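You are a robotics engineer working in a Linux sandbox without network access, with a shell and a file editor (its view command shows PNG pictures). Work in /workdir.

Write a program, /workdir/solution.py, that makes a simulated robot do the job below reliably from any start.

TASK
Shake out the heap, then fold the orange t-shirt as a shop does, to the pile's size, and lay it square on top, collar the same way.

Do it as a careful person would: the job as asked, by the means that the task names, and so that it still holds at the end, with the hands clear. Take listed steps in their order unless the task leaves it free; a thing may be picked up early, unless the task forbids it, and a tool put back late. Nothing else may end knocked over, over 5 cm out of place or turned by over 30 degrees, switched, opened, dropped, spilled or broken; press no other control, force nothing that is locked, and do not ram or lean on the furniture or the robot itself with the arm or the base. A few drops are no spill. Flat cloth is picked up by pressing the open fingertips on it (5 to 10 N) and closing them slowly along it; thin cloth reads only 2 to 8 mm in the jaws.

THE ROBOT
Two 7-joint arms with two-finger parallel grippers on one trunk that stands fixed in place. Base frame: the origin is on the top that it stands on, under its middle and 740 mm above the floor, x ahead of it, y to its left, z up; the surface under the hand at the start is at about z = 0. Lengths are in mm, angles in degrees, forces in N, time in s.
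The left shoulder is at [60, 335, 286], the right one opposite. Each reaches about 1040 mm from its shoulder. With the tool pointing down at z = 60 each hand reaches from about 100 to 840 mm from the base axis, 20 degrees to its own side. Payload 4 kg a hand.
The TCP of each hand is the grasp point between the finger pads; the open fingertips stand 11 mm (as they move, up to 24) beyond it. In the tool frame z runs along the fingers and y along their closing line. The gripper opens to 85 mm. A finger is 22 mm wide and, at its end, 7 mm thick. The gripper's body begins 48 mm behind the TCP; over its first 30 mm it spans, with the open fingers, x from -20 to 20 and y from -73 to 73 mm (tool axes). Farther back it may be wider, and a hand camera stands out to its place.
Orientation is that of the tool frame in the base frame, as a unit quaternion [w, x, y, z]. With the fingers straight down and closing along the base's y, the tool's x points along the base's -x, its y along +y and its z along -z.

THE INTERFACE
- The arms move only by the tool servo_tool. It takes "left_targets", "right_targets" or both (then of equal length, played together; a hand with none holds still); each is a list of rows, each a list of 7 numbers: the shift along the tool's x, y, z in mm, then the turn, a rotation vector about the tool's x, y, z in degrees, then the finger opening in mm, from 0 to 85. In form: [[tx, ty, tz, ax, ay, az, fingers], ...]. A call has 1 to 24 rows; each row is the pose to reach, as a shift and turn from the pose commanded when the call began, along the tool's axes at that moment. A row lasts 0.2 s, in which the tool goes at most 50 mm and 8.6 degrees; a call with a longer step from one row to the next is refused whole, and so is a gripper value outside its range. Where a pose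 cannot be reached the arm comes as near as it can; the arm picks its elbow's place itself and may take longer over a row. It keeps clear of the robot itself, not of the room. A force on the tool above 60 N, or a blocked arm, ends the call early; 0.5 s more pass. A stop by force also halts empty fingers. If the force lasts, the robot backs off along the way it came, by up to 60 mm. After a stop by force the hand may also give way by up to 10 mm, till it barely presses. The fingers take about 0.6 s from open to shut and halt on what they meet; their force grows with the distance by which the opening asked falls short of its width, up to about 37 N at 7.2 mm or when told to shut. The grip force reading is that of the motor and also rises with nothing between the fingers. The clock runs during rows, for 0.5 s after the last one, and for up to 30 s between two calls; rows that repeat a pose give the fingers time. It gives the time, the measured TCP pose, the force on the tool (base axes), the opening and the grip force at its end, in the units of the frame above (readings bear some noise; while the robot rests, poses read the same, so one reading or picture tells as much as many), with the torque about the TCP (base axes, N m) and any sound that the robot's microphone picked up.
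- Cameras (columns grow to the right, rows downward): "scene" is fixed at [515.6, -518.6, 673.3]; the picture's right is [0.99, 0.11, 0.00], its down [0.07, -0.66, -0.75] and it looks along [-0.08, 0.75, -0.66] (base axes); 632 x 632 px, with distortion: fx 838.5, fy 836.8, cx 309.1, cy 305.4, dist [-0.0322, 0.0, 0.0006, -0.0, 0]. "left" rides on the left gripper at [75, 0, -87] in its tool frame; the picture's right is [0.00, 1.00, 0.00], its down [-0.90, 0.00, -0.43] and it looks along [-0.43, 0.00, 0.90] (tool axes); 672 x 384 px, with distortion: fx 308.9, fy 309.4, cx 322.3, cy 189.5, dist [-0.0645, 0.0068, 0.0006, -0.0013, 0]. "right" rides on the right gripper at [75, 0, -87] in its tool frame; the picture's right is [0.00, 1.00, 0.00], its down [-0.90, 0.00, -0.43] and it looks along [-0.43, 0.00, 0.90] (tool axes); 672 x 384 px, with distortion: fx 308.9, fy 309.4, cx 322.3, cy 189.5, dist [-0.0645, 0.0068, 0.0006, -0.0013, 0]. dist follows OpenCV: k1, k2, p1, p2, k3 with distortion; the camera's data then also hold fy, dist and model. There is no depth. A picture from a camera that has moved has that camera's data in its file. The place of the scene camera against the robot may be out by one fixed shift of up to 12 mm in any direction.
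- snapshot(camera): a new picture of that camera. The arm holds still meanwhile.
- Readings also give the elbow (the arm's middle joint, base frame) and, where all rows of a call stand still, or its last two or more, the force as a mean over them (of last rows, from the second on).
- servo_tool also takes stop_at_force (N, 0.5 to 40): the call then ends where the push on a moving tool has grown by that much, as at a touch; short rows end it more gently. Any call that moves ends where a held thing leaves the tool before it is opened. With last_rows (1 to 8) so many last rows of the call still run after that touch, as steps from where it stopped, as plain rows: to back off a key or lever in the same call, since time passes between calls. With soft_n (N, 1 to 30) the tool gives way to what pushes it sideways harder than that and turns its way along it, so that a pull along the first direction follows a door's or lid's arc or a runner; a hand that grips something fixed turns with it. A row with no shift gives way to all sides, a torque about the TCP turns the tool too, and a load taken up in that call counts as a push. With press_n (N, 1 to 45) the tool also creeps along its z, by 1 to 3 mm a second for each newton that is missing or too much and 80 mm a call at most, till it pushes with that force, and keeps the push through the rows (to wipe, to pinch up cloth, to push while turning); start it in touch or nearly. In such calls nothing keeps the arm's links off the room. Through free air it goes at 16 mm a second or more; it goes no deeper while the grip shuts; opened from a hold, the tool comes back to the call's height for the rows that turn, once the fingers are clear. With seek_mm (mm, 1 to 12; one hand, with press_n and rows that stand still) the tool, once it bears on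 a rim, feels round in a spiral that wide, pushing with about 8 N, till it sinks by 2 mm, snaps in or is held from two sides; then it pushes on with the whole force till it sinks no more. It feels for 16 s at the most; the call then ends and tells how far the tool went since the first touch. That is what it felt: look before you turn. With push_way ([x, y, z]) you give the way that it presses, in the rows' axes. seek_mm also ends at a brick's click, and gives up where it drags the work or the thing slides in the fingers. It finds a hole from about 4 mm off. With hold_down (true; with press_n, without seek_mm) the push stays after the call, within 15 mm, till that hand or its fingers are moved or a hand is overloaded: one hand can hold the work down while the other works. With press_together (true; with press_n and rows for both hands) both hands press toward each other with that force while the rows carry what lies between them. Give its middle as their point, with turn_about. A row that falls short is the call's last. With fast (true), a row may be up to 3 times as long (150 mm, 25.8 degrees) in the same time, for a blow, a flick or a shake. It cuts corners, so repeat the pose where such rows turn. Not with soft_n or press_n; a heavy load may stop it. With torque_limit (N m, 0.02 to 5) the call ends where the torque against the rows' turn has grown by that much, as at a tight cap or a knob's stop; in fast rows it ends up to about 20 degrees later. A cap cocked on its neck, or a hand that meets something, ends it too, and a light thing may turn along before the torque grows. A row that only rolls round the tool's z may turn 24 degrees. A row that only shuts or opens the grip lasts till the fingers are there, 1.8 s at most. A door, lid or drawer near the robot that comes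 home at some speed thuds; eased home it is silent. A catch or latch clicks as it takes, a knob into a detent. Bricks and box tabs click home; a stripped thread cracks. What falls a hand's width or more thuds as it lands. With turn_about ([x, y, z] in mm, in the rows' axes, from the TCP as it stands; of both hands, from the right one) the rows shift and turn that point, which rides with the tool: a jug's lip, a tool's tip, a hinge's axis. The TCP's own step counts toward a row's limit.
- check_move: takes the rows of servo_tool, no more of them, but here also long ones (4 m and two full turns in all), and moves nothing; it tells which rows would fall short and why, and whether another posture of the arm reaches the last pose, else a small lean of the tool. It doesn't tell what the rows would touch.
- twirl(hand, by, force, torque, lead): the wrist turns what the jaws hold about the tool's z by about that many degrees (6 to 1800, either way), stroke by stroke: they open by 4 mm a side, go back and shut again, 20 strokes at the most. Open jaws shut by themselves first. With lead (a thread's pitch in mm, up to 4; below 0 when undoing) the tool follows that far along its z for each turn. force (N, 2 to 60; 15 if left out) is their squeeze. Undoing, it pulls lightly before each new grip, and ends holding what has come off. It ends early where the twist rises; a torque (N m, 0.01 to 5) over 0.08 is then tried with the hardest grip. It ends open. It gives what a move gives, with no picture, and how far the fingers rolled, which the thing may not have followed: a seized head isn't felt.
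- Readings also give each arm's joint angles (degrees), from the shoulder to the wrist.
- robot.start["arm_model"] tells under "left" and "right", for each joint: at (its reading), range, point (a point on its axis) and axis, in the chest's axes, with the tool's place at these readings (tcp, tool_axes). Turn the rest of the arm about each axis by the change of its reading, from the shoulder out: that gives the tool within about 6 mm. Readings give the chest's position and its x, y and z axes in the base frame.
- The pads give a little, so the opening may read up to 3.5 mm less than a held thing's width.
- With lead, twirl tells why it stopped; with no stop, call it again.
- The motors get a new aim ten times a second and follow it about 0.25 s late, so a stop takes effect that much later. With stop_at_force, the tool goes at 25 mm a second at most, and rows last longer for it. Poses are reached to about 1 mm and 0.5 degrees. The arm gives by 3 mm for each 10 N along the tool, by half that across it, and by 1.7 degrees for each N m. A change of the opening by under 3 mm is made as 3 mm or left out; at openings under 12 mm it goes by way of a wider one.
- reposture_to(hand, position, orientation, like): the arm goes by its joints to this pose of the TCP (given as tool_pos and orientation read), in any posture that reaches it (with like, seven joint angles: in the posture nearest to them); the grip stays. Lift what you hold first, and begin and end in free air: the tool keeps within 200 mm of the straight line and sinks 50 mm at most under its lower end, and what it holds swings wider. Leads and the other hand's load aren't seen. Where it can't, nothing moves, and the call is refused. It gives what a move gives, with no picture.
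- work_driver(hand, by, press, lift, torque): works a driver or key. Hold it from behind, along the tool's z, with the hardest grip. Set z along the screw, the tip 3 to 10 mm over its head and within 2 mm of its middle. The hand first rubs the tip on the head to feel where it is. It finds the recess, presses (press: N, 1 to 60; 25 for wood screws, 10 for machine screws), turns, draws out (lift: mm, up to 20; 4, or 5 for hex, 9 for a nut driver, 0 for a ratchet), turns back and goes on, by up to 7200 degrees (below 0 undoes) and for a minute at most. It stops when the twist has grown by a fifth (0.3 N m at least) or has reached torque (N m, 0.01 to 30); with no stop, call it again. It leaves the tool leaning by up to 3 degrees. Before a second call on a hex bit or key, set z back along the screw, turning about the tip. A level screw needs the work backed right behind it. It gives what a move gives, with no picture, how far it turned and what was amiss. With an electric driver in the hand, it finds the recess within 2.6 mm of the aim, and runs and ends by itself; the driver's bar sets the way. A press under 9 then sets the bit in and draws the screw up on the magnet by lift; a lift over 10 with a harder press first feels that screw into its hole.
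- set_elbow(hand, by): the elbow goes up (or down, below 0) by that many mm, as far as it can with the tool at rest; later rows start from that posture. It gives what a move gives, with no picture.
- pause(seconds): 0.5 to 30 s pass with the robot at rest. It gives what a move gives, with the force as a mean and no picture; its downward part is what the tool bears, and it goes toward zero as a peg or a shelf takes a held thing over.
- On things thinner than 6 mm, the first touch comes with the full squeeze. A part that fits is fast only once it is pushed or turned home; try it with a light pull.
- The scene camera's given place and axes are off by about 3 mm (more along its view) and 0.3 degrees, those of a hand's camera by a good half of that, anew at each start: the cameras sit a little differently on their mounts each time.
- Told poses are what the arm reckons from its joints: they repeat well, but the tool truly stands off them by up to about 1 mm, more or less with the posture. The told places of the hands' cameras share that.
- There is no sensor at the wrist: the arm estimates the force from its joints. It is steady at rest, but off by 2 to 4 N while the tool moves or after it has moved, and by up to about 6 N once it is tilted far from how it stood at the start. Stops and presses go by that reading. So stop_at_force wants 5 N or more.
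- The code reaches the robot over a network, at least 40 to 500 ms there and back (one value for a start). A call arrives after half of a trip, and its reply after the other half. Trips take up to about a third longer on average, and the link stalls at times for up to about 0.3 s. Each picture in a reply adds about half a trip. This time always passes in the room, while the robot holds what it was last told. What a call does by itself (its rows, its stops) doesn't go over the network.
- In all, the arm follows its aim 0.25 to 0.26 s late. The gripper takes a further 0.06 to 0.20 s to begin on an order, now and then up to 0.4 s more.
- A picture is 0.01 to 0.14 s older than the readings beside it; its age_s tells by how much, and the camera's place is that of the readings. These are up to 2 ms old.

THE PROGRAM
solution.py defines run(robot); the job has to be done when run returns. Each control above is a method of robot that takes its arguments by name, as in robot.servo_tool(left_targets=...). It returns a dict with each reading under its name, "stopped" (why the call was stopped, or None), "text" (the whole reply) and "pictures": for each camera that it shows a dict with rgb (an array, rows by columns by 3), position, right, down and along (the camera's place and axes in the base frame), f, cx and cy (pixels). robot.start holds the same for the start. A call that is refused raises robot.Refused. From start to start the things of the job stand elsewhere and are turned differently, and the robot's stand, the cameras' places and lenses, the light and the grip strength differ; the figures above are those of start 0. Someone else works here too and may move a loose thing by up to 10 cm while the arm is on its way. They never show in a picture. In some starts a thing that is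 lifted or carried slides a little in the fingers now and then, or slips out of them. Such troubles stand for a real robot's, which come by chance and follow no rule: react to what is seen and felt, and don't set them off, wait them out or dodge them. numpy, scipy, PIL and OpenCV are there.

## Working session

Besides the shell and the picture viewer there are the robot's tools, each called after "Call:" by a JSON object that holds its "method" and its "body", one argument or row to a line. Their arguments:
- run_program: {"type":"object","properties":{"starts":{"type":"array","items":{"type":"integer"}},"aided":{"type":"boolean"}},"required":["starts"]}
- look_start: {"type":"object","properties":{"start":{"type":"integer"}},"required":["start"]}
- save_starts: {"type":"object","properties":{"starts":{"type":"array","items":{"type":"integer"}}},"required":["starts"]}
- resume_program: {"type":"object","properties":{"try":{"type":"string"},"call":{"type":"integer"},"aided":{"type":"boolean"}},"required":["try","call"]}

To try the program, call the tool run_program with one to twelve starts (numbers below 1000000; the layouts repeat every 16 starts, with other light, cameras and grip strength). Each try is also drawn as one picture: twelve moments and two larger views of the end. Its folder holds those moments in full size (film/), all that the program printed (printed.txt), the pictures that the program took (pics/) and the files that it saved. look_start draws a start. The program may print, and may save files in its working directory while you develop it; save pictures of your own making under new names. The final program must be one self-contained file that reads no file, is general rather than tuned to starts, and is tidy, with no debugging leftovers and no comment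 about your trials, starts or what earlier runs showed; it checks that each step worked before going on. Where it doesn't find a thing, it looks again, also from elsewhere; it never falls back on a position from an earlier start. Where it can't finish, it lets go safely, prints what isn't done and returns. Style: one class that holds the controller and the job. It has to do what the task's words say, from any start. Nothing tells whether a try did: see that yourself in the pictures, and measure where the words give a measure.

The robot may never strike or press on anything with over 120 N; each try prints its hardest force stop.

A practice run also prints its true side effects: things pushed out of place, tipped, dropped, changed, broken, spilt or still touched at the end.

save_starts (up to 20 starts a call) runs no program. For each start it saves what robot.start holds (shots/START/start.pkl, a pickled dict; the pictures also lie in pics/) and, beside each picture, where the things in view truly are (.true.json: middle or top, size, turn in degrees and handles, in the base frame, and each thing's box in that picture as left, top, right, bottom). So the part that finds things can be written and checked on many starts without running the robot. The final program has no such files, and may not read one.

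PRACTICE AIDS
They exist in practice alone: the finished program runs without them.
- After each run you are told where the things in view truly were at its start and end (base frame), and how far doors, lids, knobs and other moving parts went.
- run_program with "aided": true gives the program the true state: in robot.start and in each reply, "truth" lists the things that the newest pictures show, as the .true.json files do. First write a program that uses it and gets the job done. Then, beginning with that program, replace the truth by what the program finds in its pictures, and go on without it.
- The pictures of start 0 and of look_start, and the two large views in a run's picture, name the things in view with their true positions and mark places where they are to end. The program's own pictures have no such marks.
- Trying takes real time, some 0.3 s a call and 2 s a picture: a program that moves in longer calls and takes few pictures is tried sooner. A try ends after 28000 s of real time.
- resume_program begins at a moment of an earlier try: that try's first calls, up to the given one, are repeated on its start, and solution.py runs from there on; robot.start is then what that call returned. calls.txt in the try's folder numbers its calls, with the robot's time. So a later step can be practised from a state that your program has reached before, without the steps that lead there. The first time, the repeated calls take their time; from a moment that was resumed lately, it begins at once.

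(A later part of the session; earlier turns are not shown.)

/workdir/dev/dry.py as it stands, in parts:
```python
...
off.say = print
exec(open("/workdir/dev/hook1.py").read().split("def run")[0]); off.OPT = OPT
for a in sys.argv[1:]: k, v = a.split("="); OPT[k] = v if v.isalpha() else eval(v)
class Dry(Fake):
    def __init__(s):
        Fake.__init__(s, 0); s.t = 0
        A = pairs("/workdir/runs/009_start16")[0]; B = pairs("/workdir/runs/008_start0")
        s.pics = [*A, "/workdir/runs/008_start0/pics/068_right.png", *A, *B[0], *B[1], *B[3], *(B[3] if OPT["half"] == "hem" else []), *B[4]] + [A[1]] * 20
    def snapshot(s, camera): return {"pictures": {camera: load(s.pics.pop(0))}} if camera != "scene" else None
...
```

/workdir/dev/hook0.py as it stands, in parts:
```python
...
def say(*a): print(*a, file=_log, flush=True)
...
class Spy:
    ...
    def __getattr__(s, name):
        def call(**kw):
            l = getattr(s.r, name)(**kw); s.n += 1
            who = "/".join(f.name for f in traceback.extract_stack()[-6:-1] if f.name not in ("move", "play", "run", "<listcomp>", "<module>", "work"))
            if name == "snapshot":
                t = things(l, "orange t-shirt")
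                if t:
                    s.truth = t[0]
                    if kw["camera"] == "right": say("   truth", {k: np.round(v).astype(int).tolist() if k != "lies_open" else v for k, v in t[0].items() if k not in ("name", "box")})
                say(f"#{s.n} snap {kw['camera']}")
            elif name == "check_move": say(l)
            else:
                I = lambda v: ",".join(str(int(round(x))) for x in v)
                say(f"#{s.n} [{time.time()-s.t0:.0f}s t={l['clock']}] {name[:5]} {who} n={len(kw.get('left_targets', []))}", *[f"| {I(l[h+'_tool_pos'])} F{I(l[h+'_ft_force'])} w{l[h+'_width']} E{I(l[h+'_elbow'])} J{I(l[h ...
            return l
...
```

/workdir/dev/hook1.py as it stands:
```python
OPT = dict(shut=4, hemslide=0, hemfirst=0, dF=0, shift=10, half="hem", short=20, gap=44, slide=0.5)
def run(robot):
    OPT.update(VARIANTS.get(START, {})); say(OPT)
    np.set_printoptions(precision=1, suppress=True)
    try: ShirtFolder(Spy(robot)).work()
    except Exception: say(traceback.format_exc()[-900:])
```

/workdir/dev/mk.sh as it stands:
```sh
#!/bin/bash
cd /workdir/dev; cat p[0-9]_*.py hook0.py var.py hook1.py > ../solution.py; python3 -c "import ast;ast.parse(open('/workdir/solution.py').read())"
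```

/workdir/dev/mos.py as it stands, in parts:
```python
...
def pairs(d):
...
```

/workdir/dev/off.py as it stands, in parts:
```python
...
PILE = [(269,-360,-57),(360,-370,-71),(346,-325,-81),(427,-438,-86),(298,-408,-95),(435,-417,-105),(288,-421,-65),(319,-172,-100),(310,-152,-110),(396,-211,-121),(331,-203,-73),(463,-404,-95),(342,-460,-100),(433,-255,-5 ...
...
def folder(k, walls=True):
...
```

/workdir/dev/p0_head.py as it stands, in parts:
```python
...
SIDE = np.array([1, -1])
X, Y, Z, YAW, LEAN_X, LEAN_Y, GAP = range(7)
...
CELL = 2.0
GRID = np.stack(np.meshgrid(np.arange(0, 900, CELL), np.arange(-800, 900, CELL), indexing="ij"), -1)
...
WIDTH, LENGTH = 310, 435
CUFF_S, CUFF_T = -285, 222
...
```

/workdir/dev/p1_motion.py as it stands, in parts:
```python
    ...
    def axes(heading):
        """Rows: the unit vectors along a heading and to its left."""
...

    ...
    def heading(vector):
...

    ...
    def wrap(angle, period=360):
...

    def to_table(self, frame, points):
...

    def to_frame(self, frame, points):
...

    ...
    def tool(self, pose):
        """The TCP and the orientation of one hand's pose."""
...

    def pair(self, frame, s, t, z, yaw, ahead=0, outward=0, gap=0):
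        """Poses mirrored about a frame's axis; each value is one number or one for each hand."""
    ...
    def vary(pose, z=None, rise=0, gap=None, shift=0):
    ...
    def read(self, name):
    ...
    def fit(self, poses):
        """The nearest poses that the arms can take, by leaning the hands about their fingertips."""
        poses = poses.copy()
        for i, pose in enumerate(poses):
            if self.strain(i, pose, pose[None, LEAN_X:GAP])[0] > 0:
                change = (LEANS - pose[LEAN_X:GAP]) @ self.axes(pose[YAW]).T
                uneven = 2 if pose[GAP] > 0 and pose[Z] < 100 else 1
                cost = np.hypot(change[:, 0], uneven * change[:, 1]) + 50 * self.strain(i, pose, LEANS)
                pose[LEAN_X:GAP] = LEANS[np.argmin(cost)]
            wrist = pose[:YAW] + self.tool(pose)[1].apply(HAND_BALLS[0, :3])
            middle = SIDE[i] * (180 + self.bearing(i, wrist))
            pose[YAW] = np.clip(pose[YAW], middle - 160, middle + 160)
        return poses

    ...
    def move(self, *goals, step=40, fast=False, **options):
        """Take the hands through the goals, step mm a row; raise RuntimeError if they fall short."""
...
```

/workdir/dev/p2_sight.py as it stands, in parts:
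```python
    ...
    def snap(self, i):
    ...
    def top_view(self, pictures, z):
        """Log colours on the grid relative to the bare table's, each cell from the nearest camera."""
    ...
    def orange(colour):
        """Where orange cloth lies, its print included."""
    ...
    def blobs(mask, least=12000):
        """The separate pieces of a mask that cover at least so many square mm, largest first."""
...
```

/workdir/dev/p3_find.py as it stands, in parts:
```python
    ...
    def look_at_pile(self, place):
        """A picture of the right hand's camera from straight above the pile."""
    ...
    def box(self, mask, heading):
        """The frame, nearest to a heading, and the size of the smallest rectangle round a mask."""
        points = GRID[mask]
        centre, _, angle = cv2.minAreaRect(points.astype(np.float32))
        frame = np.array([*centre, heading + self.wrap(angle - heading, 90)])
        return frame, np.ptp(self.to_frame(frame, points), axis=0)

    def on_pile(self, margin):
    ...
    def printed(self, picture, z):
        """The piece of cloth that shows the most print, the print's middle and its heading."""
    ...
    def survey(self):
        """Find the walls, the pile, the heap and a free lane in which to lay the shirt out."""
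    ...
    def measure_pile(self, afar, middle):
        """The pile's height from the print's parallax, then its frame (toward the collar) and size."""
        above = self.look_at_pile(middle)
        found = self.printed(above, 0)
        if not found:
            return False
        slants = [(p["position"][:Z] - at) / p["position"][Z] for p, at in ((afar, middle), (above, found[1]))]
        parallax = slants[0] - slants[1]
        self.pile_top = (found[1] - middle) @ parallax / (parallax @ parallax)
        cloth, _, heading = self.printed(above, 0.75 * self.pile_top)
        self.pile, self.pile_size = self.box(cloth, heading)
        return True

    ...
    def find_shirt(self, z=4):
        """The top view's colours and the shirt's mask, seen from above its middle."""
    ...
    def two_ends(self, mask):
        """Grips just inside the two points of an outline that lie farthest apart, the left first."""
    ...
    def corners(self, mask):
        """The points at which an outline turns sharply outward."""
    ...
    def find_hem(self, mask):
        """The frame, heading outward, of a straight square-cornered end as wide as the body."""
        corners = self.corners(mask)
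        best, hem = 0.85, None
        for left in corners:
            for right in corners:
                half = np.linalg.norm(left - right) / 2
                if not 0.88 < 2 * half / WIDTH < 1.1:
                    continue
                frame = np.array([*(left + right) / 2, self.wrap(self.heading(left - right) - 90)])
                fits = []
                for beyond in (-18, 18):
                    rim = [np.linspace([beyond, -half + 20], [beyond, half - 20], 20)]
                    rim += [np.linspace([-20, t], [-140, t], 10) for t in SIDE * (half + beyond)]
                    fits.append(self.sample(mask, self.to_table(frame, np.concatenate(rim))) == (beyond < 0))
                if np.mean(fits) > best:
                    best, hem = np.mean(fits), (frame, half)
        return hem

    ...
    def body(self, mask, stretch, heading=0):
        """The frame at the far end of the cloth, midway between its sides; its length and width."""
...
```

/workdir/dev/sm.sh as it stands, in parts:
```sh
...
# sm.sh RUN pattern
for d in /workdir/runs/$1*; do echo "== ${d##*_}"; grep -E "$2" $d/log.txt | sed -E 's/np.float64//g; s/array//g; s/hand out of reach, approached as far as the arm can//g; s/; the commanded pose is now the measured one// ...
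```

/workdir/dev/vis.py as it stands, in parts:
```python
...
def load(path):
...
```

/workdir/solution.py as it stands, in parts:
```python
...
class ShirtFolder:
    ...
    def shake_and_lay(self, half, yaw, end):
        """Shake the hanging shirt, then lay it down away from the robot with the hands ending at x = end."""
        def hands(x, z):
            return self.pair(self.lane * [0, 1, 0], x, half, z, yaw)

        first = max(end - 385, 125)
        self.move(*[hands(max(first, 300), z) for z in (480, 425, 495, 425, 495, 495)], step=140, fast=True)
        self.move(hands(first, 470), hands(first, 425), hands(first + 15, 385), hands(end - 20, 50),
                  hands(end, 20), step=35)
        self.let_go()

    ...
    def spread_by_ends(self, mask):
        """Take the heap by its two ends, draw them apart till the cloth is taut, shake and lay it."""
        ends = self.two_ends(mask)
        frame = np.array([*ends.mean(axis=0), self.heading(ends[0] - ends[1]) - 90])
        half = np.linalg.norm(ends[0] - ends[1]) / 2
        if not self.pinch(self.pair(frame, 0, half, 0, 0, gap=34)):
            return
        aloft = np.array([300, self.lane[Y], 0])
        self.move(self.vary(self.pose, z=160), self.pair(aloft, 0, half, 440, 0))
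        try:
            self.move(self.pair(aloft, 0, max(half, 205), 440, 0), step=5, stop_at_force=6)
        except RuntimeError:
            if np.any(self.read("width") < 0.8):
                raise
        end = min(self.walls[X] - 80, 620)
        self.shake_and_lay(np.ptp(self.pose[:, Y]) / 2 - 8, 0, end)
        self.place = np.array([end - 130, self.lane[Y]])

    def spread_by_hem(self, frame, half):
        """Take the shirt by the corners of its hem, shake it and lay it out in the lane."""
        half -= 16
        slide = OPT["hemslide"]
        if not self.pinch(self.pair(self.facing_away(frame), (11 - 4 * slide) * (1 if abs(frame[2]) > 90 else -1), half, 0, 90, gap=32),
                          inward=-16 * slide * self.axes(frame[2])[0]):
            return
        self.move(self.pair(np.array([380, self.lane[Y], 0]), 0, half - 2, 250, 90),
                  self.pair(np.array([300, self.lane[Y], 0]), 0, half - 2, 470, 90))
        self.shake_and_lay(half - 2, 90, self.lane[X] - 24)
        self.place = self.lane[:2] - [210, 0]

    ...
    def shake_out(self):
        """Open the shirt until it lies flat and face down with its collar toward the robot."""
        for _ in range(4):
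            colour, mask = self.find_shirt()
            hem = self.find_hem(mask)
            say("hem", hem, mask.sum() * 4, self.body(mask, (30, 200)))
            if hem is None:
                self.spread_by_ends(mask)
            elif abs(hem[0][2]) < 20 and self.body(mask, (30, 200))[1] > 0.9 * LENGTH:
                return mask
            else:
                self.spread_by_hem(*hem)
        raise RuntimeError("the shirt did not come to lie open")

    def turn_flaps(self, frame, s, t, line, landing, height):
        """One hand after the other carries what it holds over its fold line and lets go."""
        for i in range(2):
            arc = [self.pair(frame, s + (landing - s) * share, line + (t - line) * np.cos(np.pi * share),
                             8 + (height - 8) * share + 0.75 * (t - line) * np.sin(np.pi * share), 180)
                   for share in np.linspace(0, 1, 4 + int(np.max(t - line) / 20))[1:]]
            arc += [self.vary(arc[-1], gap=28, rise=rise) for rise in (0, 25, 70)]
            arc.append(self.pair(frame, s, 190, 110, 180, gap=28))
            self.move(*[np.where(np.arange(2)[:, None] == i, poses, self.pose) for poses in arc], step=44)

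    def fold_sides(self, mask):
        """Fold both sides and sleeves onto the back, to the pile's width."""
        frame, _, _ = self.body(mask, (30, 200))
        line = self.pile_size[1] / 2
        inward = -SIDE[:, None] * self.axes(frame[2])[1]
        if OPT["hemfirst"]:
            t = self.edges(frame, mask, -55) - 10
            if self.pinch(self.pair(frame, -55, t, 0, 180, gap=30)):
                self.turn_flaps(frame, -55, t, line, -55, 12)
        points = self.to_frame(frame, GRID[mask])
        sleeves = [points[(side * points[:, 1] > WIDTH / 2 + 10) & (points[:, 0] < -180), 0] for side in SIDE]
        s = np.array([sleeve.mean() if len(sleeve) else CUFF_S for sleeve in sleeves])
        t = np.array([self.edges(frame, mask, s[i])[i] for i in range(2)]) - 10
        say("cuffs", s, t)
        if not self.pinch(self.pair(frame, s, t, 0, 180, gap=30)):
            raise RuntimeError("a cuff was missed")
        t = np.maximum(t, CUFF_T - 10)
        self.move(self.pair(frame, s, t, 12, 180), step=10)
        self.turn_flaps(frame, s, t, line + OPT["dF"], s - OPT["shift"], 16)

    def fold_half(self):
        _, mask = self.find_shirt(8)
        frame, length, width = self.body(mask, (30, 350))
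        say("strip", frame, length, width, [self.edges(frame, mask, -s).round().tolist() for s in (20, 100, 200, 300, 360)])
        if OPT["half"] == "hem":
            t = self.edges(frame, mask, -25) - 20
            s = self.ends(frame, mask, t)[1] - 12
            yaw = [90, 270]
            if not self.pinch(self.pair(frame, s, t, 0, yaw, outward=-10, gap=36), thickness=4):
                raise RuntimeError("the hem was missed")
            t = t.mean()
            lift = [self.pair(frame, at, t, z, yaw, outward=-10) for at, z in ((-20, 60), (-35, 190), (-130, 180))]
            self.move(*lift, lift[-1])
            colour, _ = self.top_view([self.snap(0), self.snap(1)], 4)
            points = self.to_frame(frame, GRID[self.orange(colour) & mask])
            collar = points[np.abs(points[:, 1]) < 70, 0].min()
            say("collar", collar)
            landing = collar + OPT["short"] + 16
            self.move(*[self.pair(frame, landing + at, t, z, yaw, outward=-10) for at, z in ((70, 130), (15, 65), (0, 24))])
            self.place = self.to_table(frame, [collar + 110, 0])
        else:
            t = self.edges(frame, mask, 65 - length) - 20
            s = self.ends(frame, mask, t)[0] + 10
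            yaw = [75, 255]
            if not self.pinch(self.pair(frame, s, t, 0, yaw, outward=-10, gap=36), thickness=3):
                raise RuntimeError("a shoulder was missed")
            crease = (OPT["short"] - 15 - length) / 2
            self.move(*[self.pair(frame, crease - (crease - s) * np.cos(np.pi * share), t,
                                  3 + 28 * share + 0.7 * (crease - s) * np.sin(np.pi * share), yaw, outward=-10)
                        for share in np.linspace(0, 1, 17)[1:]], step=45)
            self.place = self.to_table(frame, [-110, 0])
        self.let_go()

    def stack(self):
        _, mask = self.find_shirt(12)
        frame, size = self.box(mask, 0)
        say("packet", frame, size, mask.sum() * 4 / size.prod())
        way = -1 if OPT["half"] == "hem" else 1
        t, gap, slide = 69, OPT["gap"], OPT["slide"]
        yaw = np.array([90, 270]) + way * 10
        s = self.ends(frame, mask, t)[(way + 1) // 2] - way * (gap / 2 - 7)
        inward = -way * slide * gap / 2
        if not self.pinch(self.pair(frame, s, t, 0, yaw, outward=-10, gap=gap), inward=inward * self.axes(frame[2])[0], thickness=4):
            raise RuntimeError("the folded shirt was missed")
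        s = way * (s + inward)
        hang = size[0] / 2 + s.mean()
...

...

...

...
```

View /tmp/v.png

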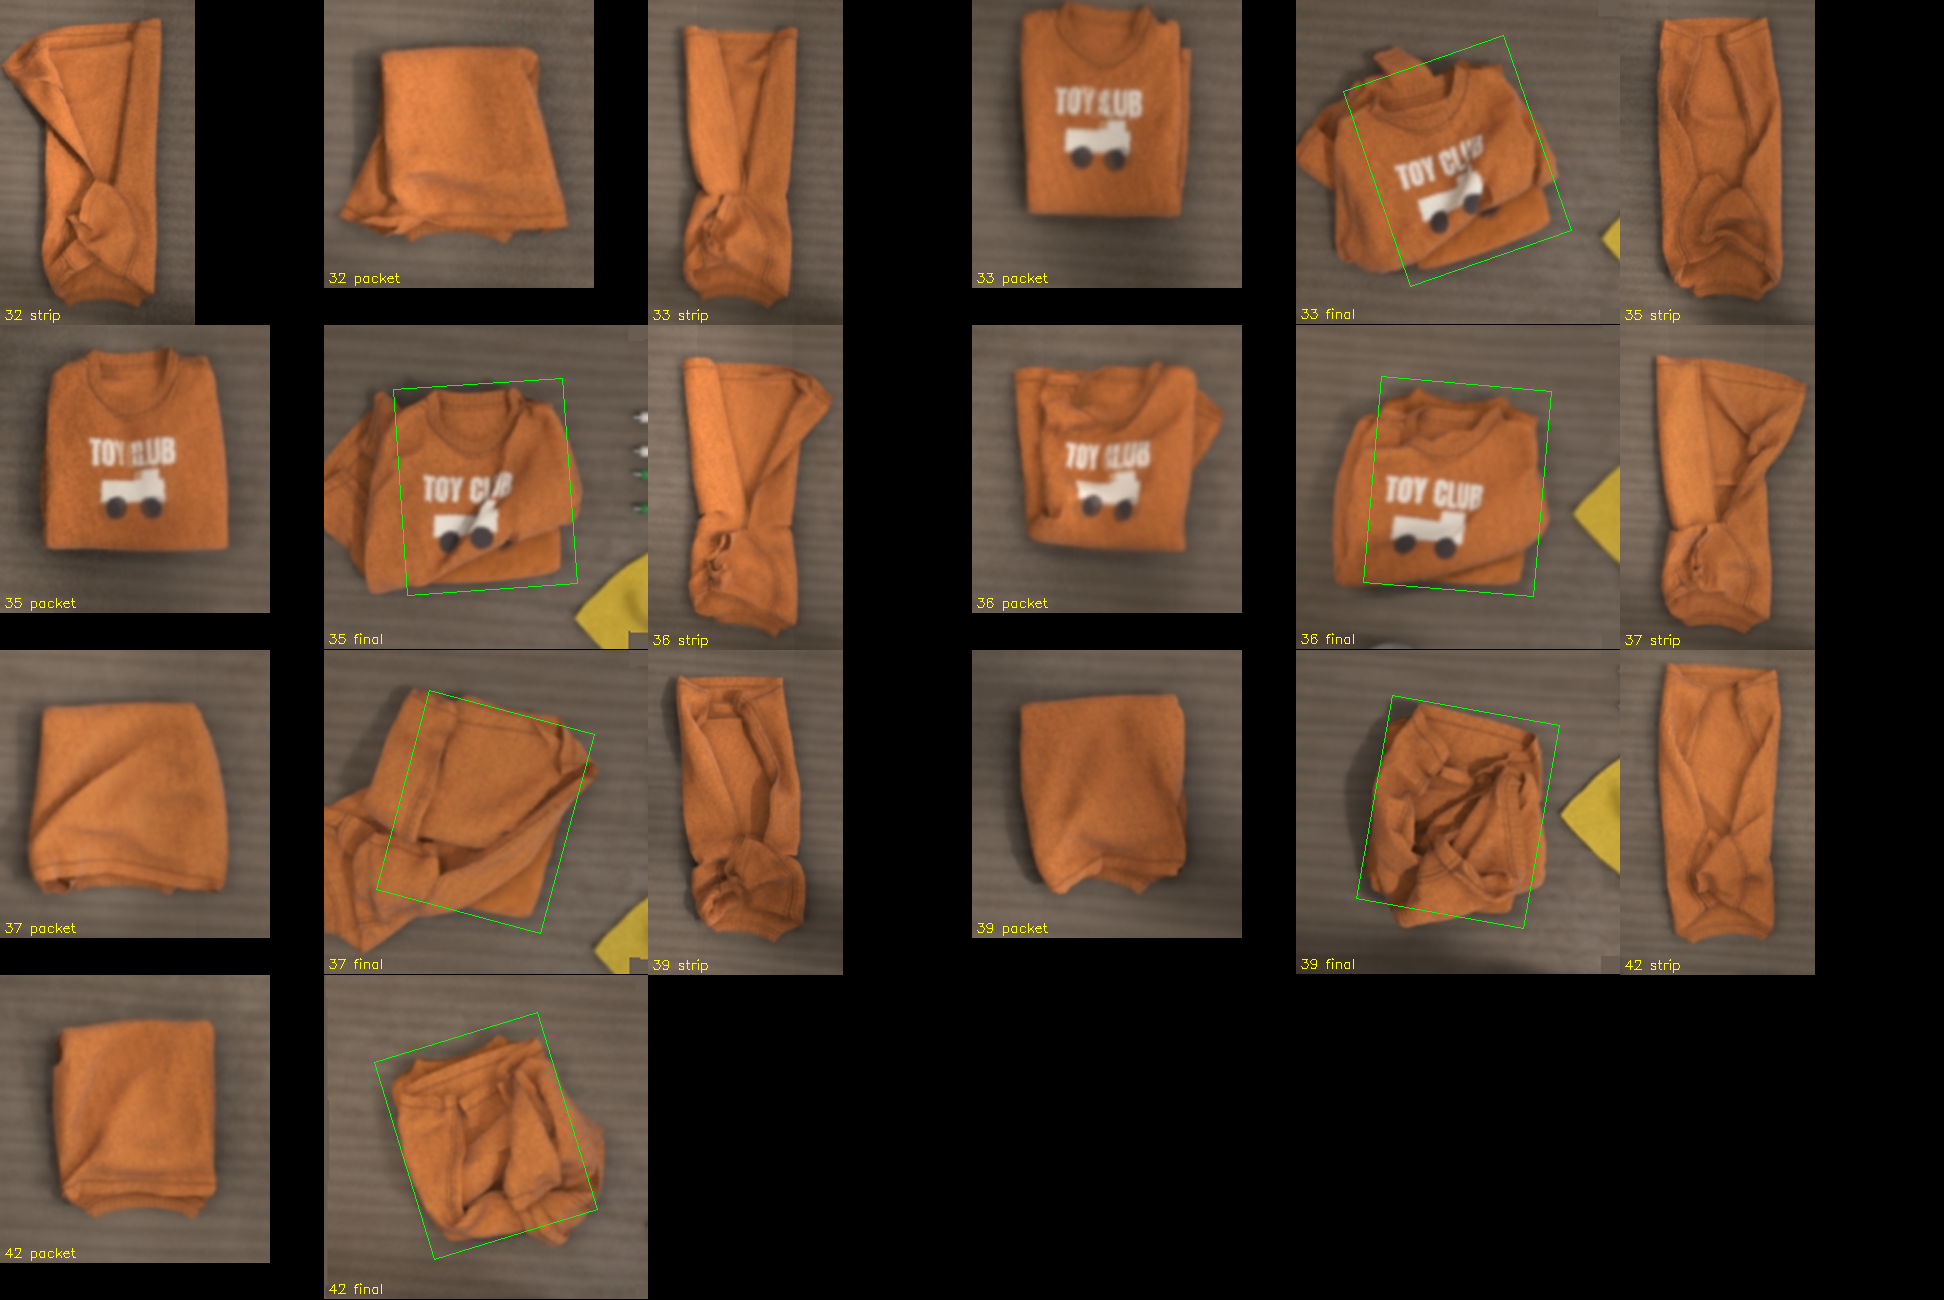

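```bash
cd /workdir/dev; for k in 33 35 39 42; do grep -E "stack|fold_half" ../runs/010_start$k/log.txt | grep -v -E "look|let_go" | sed -E 's/ E[-0-9,]+//g; s/ J[-0-9,]+//g; s/\[[0-9]+s t=/[/; s/servo//' | head -13; grep truth ../runs/010_start$k/log.txt | tail -3 | head -1 | sed -E "s/'corners'.*'top_z'/top/"; done; grep -E "fold_sides" ../runs/010_start43/log.txt | tail -5 | sed -E 's/ E[-0-9,]+//g; s/ J[-0-9,]+//g'; tail -4 ../runs/010_start35/log.txt | cut -c1-50;  grep -E "^#" ../runs/010_start35/log.txt | grep servo | tail -1 | cut -c1-50
```

```text
#42 [112.4]  fold_half/pinch n=10 | 192,70,94 F-2,0,2 w36.1 | 182,-59,94 F-1,-1,0 w36.3 
#43 [114.2]  fold_half/pinch n=5 | 192,69,28 F-2,0,1 w36.1 | 182,-59,28 F0,-1,0 w36.3 
#44 [130.6]  fold_half/pinch n=5 | 192,69,27 F-1,0,3 w2.4 | 182,-58,28 F1,-2,5 w4.0 
#45 [131.6]  fold_half/pinch n=1 | 192,70,38 F-2,-1,-2 w2.4 | 182,-59,39 F-1,-2,0 w3.3 
#46 [135.8]  fold_half n=16 | 567,67,56 F-3,-1,2 w2.4 | 575,-63,55 F1,-2,1 w3.3 
#51 [146.3]  stack/pinch n=12 | 612,73,92 F-1,-1,0 w43.6 | 600,-73,92 F0,-2,2 w43.6 
#52 [148.1]  stack/pinch n=5 | 611,73,29 F-1,1,3 w44.0 | 599,-72,29 F0,-3,3 w44.0 
#53 [149.9]  stack/pinch n=5 | 590,73,30 F2,0,4 w3.3 | 579,-72,31 F3,-1,7 w5.5 
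#54 [151.5]  stack/pinch n=1 | 589,73,41 F-1,0,-1 w3.3 | 576,-73,39 F-1,-1,1 w3.3 
#55 [155.1]  stack n=10 | 435,78,285 F0,2,0 w3.3 | 422,-68,286 F-2,-1,0 w3.3 
#57 [160.2]  stack n=15 | 237,-327,271 F0,-1,0 w3.3 | 276,-468,270 F1,-2,-1 w3.3 
#60 [164.3]  stack n=12 | 402,-271,84 F-2,0,1 w3.3 | 441,-413,83 F-2,-1,1 w3.3 
   truth {'centre': [502, 3, 14], top: 37, 'own_corners': [[574, 60, 5], [581, -68, 4], [529, 27, 15], [532, -27, 17]], 'lies_open': 0.29, 'neck': [628, 1, 2]}
#48 [134.3]  fold_half/pinch n=10 | 211,49,93 F0,-1,0 w35.9 | 205,-96,94 F-1,-1,0 w35.9 
#49 [136.2]  fold_half/pinch n=5 | 212,49,29 F0,0,1 w35.9 | 206,-96,28 F0,1,0 w35.9 
#50 [148.8]  fold_half/pinch n=5 | 212,48,29 F2,-2,6 w3.3 | 206,-95,27 F0,1,2 w4.1 
#51 [150.0]  fold_half/pinch n=1 | 211,50,39 F0,0,2 w3.0 | 206,-96,39 F0,0,-1 w3.3 
#52 [154.2]  fold_half n=16 | 581,59,55 F0,1,2 w3.0 | 595,-88,56 F0,1,1 w3.3 
#57 [165.8]  stack/pinch n=11 | 603,62,93 F0,0,0 w44.0 | 607,-85,92 F0,-1,1 w44.0 
#58 [167.8]  stack/pinch n=5 | 604,62,30 F-1,1,4 w44.4 | 607,-84,30 F-2,0,4 w44.4 
#59 [170.2]  stack/pinch n=5 | 593,61,32 F2,0,5 w5.2 | 598,-85,32 F-1,-1,8 w3.7 
#60 [171.8]  stack/pinch n=1 | 592,62,40 F0,0,0 w3.0 | 596,-85,40 F0,-1,0 w3.3 
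#61 [174.8]  stack n=10 | 437,58,284 F0,-1,0 w3.0 | 440,-89,283 F-1,-1,0 w3.3 
#63 [179.4]  stack n=15 | 321,-359,268 F0,0,1 w3.0 | 328,-508,269 F1,0,0 w3.3 
#66 [184.7]  stack n=12 | 494,-351,80 F-2,0,2 w3.3 | 503,-502,82 F2,0,-1 w3.3 
   truth {'centre': [505, -18, 15], top: 39, 'own_corners': [[584, 20, 14], [573, -20, 14], [480, -57, 9], [480, 27, 7]], 'lies_open': 0.29, 'neck': [629, -15, 2]}
#48 [132.6]  fold_half/pinch n=11 | 592,274,94 F0,-1,0 w37.0 | 595,144,94 F3,0,-3 w36.0 
#49 [134.2]  fold_half/pinch n=5 | 592,273,29 F-1,-1,2 w37.0 | 595,144,29 F3,1,-1 w36.3 
#50 [150.8]  fold_half/pinch n=5 | 592,274,29 F0,-1,2 w2.6 | 595,144,30 F2,1,0 w2.6 
#51 [151.6]  fold_half/pinch n=1 | 592,274,41 F-1,-2,0 w2.6 | 595,144,41 F4,0,-2 w2.6 
#52 [154.5]  fold_half n=10 | 471,261,204 F-1,-2,0 w2.6 | 482,132,205 F3,2,-1 w2.6 
#55 [157.7]  fold_half n=9 | 284,243,49 F-2,-1,3 w2.6 | 294,115,49 F3,2,0 w2.6 
#60 [167.2]  stack/pinch n=11 | 280,262,93 F1,0,1 w43.9 | 284,117,92 F2,0,0 w44.9 
#61 [168.9]  stack/pinch n=5 | 280,261,31 F1,-2,6 w44.6 | 284,117,30 F2,0,2 w44.9 
#62 [171.2]  stack/pinch n=5 | 301,261,32 F-2,0,6 w2.3 | 305,118,31 F2,2,2 w5.6 
#63 [172.6]  stack/pinch n=1 | 302,262,41 F0,0,-2 w2.3 | 305,116,41 F4,1,-1 w3.6 
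#64 [175.1]  stack n=9 | 435,267,266 F-2,0,-1 w2.3 | 441,120,266 F5,1,-1 w3.6 
#66 [179.2]  stack n=15 | 236,-78,251 F0,-2,-1 w2.3 | 208,-222,251 F2,0,-2 w3.6 
#69 [182.7]  stack n=11 | 390,-103,83 F0,-1,-1 w2.3 | 363,-247,83 F2,1,2 w3.6 
   truth {'centre': [369, 186, 16], top: 45, 'own_corners': [[267, 204, 12], [300, 163, 14], [344, 199, 21], [324, 154, 11]], 'lies_open': 0.26, 'neck': [263, 198, 2]}
#49 [132.1]  fold_half/pinch n=11 | 564,212,93 F-1,1,0 w35.6 | 557,72,93 F-1,-2,1 w35.9 
#50 [133.8]  fold_half/pinch n=5 | 564,212,30 F0,1,1 w35.9 | 557,71,29 F-1,0,2 w35.9 
#51 [141.9]  fold_half/pinch n=5 | 564,212,29 F-2,1,0 w2.1 | 556,72,28 F0,-1,3 w3.6 
#52 [142.9]  fold_half/pinch n=1 | 564,212,40 F-1,0,0 w2.1 | 556,72,40 F-2,0,1 w3.1 
#53 [145.7]  fold_half n=10 | 444,214,204 F-1,0,0 w2.1 | 443,74,205 F-1,-2,1 w3.1 
#56 [150.7]  fold_half n=9 | 250,215,48 F0,1,-1 w2.1 | 245,76,48 F0,-1,1 w3.6 
#61 [162.4]  stack/pinch n=11 | 243,212,93 F-1,1,0 w44.5 | 227,72,92 F-1,-1,2 w43.9 
#62 [164.2]  stack/pinch n=5 | 245,211,32 F2,0,9 w46.0 | 227,72,28 F-1,-2,4 w44.5 
#63 [165.9]  stack/pinch n=5 | 263,211,33 F-4,1,14 w7.3 | 248,74,30 F-3,-2,9 w6.0 
#64 [168.3]  stack/pinch n=1 | 266,212,42 F0,1,1 w3.1 | 250,72,40 F0,-1,1 w2.9 
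#65 [171.1]  stack n=10 | 404,220,270 F0,1,-2 w2.9 | 392,73,269 F-1,-1,0 w2.9 
#67 [175.1]  stack n=14 | 208,-166,255 F-1,0,0 w2.9 | 265,-300,254 F-1,-1,0 w2.9 
#70 [179.0]  stack n=12 | 361,-118,80 F-2,0,1 w2.9 | 420,-252,80 F-1,-2,1 w2.9 
   truth {'centre': [330, 145, 17], top: 51, 'own_corners': [[246, 162, 18], [244, 119, 16], [289, 178, 13], [293, 118, 5]], 'lies_open': 0.25, 'neck': [218, 137, 2]}
#40 [888s t=90.7] servo fold_sides/pinch n=5 | 298,141,27 F0,0,5 w3.9 | 299,-261,26 F1,0,4 w0.0 
#41 [896s t=91.4] servo fold_sides/pinch n=1 | 298,142,37 F0,-2,-1 w3.6 | 300,-261,37 F-1,-1,-1 w0.0 
#42 [903s t=92.8] servo fold_sides/pinch/let_go n=4 | 297,142,96 F0,-1,-1 w35.7 | 299,-261,95 F-1,-1,0 w36.0 
    self.fold_sides(self.shake_out())
  File "solution.py", line 530, in fold_sides
   truth {'centre': [414, -391, 42], 'corners': [[
#69 snap right
#70 snap scene
final x
#68 [1513s t=190.3] servo stack/look_at_pile n=11 
```

```bash
cd /workdir/dev; cat > p4_job.py <<'E'
    # ---- Handling cloth ----

    def pinch(self, edges, inward, depth=22, thickness=2, force=7):
        """Take hold of two edges of cloth, depth mm inward of them; tell whether both hands hold.

        The inner finger pins the cloth while the outer one slides along the table and turns the edge up.
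        """
        width = depth + 10

        def closing(share):
            gap = width * (1 - share)
            poses = self.vary(edges, z=thickness, gap=gap, shift=inward * (depth - gap / 2))
            poses[:, LEAN_X:GAP] += inward * np.degrees(np.arcsin(thickness / (max(gap, 13) + 7))) * OPT["tilt"]
            poses = self.fit(poses)
            for pose, way in zip(poses, inward):
                across, along, _ = self.tool(pose)[1].as_matrix().T
                rise = along[Z] * np.sign(along[:Z] @ way) * (gap / 2 + 3.5)
                pose[Z] = max(rise, thickness - rise) + 5 * abs(across[Z])
            return poses

        start = closing(0)
        self.move(self.vary(start, z=190), self.vary(start, z=70), step=100, fast=True)
        free = self.read("ft_force")[:, Z]
        self.move(*[self.vary(start, rise=rise) for rise in (14, 6, 2, 0)])
        press = np.clip(0.3 * (force + free - self.read("ft_force")[:, Z]), -6, 7)
        self.move(*[self.vary(closing(share), rise=-press) for share in (*np.linspace(0, 1 - 13 / width, 5), 1, 1)])
        self.move(self.vary(self.pose, rise=12))
        holds = np.all(self.read("width") > 0.8)
        if not holds:
            self.let_go()
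        return holds

    def let_go(self, gap=36, shift=0):
        self.move(*[self.vary(self.pose, gap=gap, rise=rise, shift=shift) for rise in (2, 3, 15, 60)])

    def shake_and_lay(self, half, yaw, end):
        """Shake the hanging shirt, then lay it down away from the robot with the hands ending at x = end."""
        def hands(x, z):
            return self.pair(self.lane * [0, 1, 0], x, half, z, yaw)

        first = max(end - 385, 125)
        self.move(*[hands(max(first, 300), z) for z in (480, 425, 495, 425, 495, 495)], step=140, fast=True)
        self.move(hands(first, 470), hands(first, 425), hands(first + 15, 385), hands(end - 20, 50),
                  hands(end, 20), step=35)
        self.let_go()

    # ---- The job ----

    def sideways(self, frame):
        """For each hand, the way from its side toward a frame's axis."""
        return -np.outer(SIDE, self.axes(frame[2])[1])

    def lengthways(self, frame):
        return np.tile(self.axes(frame[2])[0], (2, 1))

    def spread_by_ends(self, mask):
        """Take the heap by its two ends, draw them apart till the cloth is taut, shake and lay it."""
        ends = self.two_ends(mask)
        frame = np.array([*ends.mean(axis=0), self.heading(ends[0] - ends[1]) - 90])
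        half = np.linalg.norm(ends[0] - ends[1]) / 2
        if not self.pinch(self.pair(frame, 0, half + 6, 0, 0), self.sideways(frame)):
            return
        aloft = np.array([300, self.lane[Y], 0])
        self.move(self.vary(self.pose, z=160), self.pair(aloft, 0, half, 440, 0))
        try:
            self.move(self.pair(aloft, 0, max(half, 200), 440, 0), step=5, stop_at_force=6)
        except RuntimeError:
            if np.any(self.read("width") < 0.8):
                raise
        end = min(self.walls[X] - 80, 620)
        self.shake_and_lay(np.ptp(self.pose[:, Y]) / 2 - 8, 0, end)
        self.place = np.array([end - 130, self.lane[Y]])

    def spread_by_hem(self, frame, half):
        """Take the shirt by the corners of its hem, shake it and lay it out in the lane."""
        half -= 16
        away = np.array([*frame[:2], self.wrap(frame[2], 180)])
        if not self.pinch(self.pair(away, 0, half, 0, 90), -self.lengthways(frame)):
            return
        self.move(self.pair(np.array([380, self.lane[Y], 0]), 0, half - 2, 250, 90),
                  self.pair(np.array([300, self.lane[Y], 0]), 0, half - 2, 470, 90))
        self.shake_and_lay(half - 2, 90, self.lane[X] - 24)
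        self.place = self.lane[:2] - [210, 0]

    def shake_out(self):
        """Open the shirt until it lies flat and face down with its collar toward the robot."""
        for _ in range(4):
            colour, mask = self.find_shirt()
            hem = self.find_hem(mask)
            frame, length, width = self.body(mask, (30, 200))
            say("hem", hem, mask.sum() * 4, frame, length, width)
            if length > 0.9 * LENGTH and width > 0.9 * WIDTH and abs(frame[2]) < 20:
                return mask
            if hem is None:
                self.spread_by_ends(mask)
            else:
                self.spread_by_hem(*hem)
        raise RuntimeError("the shirt did not come to lie open")

    def turn_flaps(self, frame, line, height):
        """One hand after the other carries what it holds over its fold line and lets go."""
        s, t = (self.to_frame(frame, self.pose[:, :Z]) * np.c_[[1, 1], SIDE]).T
        for i in range(2):
            arc = [self.pair(frame, s, line + (t - line) * np.cos(np.pi * share),
                             8 + (height - 8) * share + 0.75 * (t - line) * np.sin(np.pi * share), 180)
                   for share in np.linspace(0, 1, 4 + int(np.max(t - line) / 20))[1:]]
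            arc += [self.vary(arc[-1], gap=28, rise=rise, shift=10 * self.sideways(frame)) for rise in (0, 2, 25, 70)]
            arc.append(self.pair(frame, s, 190, 110, 180, gap=28))
            self.move(*[np.where(np.arange(2)[:, None] == i, poses, self.pose) for poses in arc], step=44)

    def fold_sides(self, mask):
        """Fold both sides and sleeves onto the back, to the pile's width."""
        frame, _, _ = self.body(mask, (30, 200))
        line = self.pile_size[1] / 2
        s = OPT["side_s"]
        if not self.pinch(self.pair(frame, s, self.edges(frame, mask, s), 0, 180), self.sideways(frame), depth=18):
            raise RuntimeError("a side was missed")
        self.turn_flaps(frame, line + 2, 10)
        _, mask = self.find_shirt()
        points = self.to_frame(frame, GRID[mask])
        sleeves = [points[(side * points[:, 1] > WIDTH / 2 + 10) & (points[:, 0] < -180), 0] for side in SIDE]
        s = np.array([sleeve.mean() if len(sleeve) else CUFF_S for sleeve in sleeves])
        t = np.array([self.edges(frame, mask, s[i])[i] for i in range(2)])
        say("cuffs", s, t, [self.edges(frame, mask, -s).round().tolist() for s in (20, 100, 200)])
        if not self.pinch(self.pair(frame, s, t, 0, 180), self.sideways(frame), depth=20):
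            raise RuntimeError("a cuff was missed")
        self.move(self.pair(frame, s, np.maximum(t, 210) - 20, 12, 180), step=10)
        self.turn_flaps(frame, line + OPT["dF"], 16)

    def fold_half(self):
        _, mask = self.find_shirt(8)
        frame, length, width = self.body(mask, (30, 350))
        say("strip", frame, length, width, [self.edges(frame, mask, -s).round().tolist() for s in (20, 100, 200, 300, 360)])
        ahead = self.lengthways(frame)
        if OPT["half"] == "hammock":
            near, far = self.ends(frame, mask, 0)[:, 0]
            if not self.pinch(self.pair(frame, [far, near], 0, 0, 90), ahead * [[-1], [1]]):
                raise RuntimeError("an end was missed")
            mid = (far + near) / 2
            self.move(self.pair(frame, [mid + 165, mid - 150], 0, [130, 230], 90), step=25)
            self.robot.snapshot(camera="scene")
            e, top = self.pile_size[0] / 2 - 27, self.pile_top
            self.move(self.pair(self.pile, [e, e - 215], 0, [top + 95, top + 260], 90), step=30)
            self.snap(0), self.snap(1)
            self.move(self.pair(self.pile, [e - 10, e - 215], 0, [top + 45, top + 205], 90), self.pair(self.pile, [e, e - 190], 0, [top + 14, top + 170], 90), step=20)
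            self.move(*[self.vary(self.pose, gap=[30, 0], rise=[rise, 0], shift=[[0, y], [0, 0]]) for rise, y in ((2, 0), (3, 0), (20, 0), (70, 10), (120, 220))])
            self.move(*[np.array([self.pose[0], self.pair(self.pile, e + s, 0, top + z, 90)[1]]) for s, z in ((-120, 160), (-45, 115), (0, 60), (8, 32))], step=25)
            self.let_go()
        elif OPT["half"] == "hem":
            t = np.maximum(self.edges(frame, mask, -25) - 20, 68)
            yaw = [90, 270]
            if not self.pinch(self.pair(frame, self.ends(frame, mask, t)[1], t, 0, yaw, outward=-12), -ahead, thickness=4):
                raise RuntimeError("the hem was missed")
            t = t.mean()
            lift = [self.pair(frame, at, t, z, yaw, outward=-12) for at, z in ((-25, 60), (-20, 220), (-110, 190))]
            self.move(*lift, lift[-1])
            colour, _ = self.top_view([self.snap(0), self.snap(1)], 4)
            points = self.to_frame(frame, GRID[self.orange(colour) & mask])
            collar = points[np.abs(points[:, 1]) < 70, 0].min()
            say("collar", collar)
            landing = collar + OPT["short"] + 22
            self.move(*[self.pair(frame, landing + at, t, z, yaw, outward=-12) for at, z in ((70, 130), (15, 65), (0, 24))])
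            self.place = self.to_table(frame, [collar + 110, 0])
            self.let_go()
        else:
            t = np.maximum(self.edges(frame, mask, 65 - length) - 20, 65)
            yaw = [75, 255]
            if not self.pinch(self.pair(frame, self.ends(frame, mask, t)[0], t, 0, yaw, outward=-11), ahead, thickness=3):
                raise RuntimeError("a shoulder was missed")
            s = self.to_frame(frame, self.pose[:, :Z])[:, 0]
            crease = (OPT["short"] - 25 - length) / 2
            self.move(*[self.pair(frame, crease - (crease - s) * np.cos(np.pi * share), t,
                                  3 + 28 * share + 0.7 * (crease - s) * np.sin(np.pi * share), yaw, outward=-11)
                        for share in np.linspace(0, 1, 15)[1:]], step=46)
            self.place = self.to_table(frame, [-110, 0])
            self.let_go()

    def stack(self):
        _, mask = self.find_shirt(12)
        frame, size = self.box(mask, 0)
        say("packet", frame, size, mask.sum() * 4 / size.prod())
        way = -1 if OPT["half"] == "hem" else 1
        depth = OPT["depth"]
        if OPT["hold"] == "side":
            s = way * (size[0] / 2 - OPT["d"])
            yaw, out, pitch, inward = 180, -18, 15, self.sideways(frame)
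            edges = self.pair(frame, s, self.edges(frame, mask, s), 0, yaw, outward=-8 * (1 - OPT["tilt"]))
        else:
            yaw, out, pitch, inward = [90, 270], -13, 0, -way * self.lengthways(frame)
            edges = self.pair(frame, self.ends(frame, mask, 69)[(way + 1) // 2], 69, 0, yaw, outward=-12)
        if not self.pinch(edges, inward, depth=depth, thickness=6, force=OPT["force"]):
            raise RuntimeError("the folded shirt was missed")
        s, t = np.abs(self.to_frame(frame, self.pose[:, :Z])).T
        hang = size[0] / 2 + s.mean()
        self.move(self.pair(frame, way * (s - 25), t, 70, yaw, outward=out),
                  self.pair(frame, way * (s - hang + 30), t, hang + 10, yaw, pitch, out),
                  self.pair(frame, way * (s - hang + 30), t, hang + self.pile_top + 40, yaw, pitch, out), step=35)
        self.robot.snapshot(camera="scene")

        def hands(back, z, pitch):
            return self.pair(self.pile, s - back, t, self.pile_top + z, yaw, pitch, out)

        self.move(hands(hang - 90, hang + 40, pitch), hands(hang - 10, hang + 25, pitch), step=35)
        self.snap(0), self.snap(1)
        self.move(hands(hang - 10, hang, pitch), hands(hang - 30, hang - 20, pitch), hands(15, 55, pitch), hands(0, 22, 0), step=25)
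        self.let_go(40, -15 * self.sideways(self.pile) if OPT["hold"] == "side" else 15 * self.lengthways(self.pile))

    def work(self):
        self.survey()
        say("survey", self.walls, self.pile, self.pile_size, self.pile_top, self.lane)
        self.fold_sides(self.shake_out())
        self.fold_half()
        if OPT["half"] != "hammock":
            self.stack()
        self.look_at_pile(self.pile[:2])
        say("final x")

E
python3 - <<'E'
s=open('p3_find.py').read()
s=s.replace("if not 0.88 < 2 * half / WIDTH < 1.1","if not 0.82 < 2 * half / WIDTH < 1.1")
s=s.replace("for t in SIDE * (half + beyond)]","for t in SIDE * (WIDTH / 2 - 4 + beyond)]")
s=s.replace("self.pile_top = (found[1] - middle) @ parallax / (parallax @ parallax)","self.pile_top = (found[1] - middle) @ parallax / (parallax @ parallax) + 4")
s=s.replace("self.printed(above, 0.75 * self.pile_top)","self.printed(above, 0.7 * self.pile_top)")
s=s.replace("return frame, np.ptp(self.to_frame(frame, points), axis=0)","return frame, np.ptp(self.to_frame(frame, points), axis=0) + CELL")
open('p3_find.py','w').write(s)
s=open('p1_motion.py').read()
s=s.replace("middle - 160, middle + 160","middle - 145, middle + 145")
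open('p1_motion.py','w').write(s)
s=open('hook1.py').read()
s='OPT = dict(tilt=1, side_s=-85, dF=-3, half="collar", short=10, hold="side", d=60, depth=30, force=10)\n'+s.split("\n",1)[1]
open('hook1.py','w').write(s)
s=open('dry.py').read()
s=s.replace("*B[1], *B[3],","*B[1], *B[1], *B[3],")
open('dry.py','w').write(s)
E
cat > var.py <<'E'
VARIANTS = {
 48: dict(), 49: dict(d=95), 50: dict(force=20, side_s=-110), 51: dict(depth=24, d=75), 
 52: dict(d=110, force=15, side_s=-110), 59: dict(hold="end", short=-5, depth=38, force=15), 61: dict(hold="end", short=-5, depth=42, force=22, side_s=-60),
 56: dict(half="hem", short=25, hold="end", depth=36, dF=2), 55: dict(half="hem", short=20, hold="side", d=55, force=15, dF=2),
 53: dict(half="hem", short=20, hold="end", depth=36, force=20, dF=2, side_s=-110),
 54: dict(half="hammock"), 58: dict(half="hammock", side_s=-60)}
E
python3 dry.py | tail -1; python3 dry.py half=hammock | tail -1;  python3 dry.py half=hem hold=end | tail -1; python3 - <<'E'
from off import *
np.set_printoptions(precision=1, suppress=True)
for k in (34,38,41):
    d=f"/workdir/runs/010_start{k}"; f=folder(k); p=PILE[k%16]
    f.pile=np.array([p[0],p[1],p[2]+90.]); f.pile_size=np.array([229,189])
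    for pr in pairs(d)[2:4]:
        c,_=f.top_view([load(p) for p in pr],4); m=f.blobs(f.orange(c)&~f.on_pile(6))[0]
        print(k,f.find_hem(m),f.corners(m).tolist())
E
bash mk.sh
```

```text
sim 123.5 cpu 4.192935943603516
sim 110.60000000000001 cpu 4.497050523757935
sim 128.10000000000002 cpu 6.789780616760254
34 (array([351. ,  62. , 177.4]), np.float64(152.16109883935513)) [[344.0, -90.0], [618.0, -182.0], [628.0, 16.0], [608.0, 68.0], [624.0, 112.0], [578.0, 272.0], [358.0, 214.0]]
34 None [[170.0, -8.0], [254.0, -182.0], [344.0, -154.0], [620.0, 174.0], [364.0, 234.0], [274.0, 256.0]]
38 (array([352. , -23. , 177.7]), np.float64(147.12239802287073)) [[346.0, -170.0], [604.0, -260.0], [634.0, -202.0], [622.0, -68.0], [610.0, -26.0], [626.0, 26.0], [540.0, 194.0], [358.0, 124.0]]
38 None [[168.0, -82.0], [256.0, -252.0], [322.0, -236.0], [602.0, -184.0], [362.0, 158.0], [276.0, 184.0]]
41 (array([357. , 205. , 178.8]), np.float64(149.03019828209315)) [[354.0, 56.0], [620.0, -38.0], [652.0, -14.0], [636.0, 160.0], [614.0, 212.0], [632.0, 258.0], [638.0, 392.0], [582.0, 398.0], [360.0, 354.0]]
41 None [[172.0, 124.0], [268.0, -14.0], [610.0, 40.0], [336.0, 376.0], [270.0, 372.0], [170.0, 208.0]]
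```

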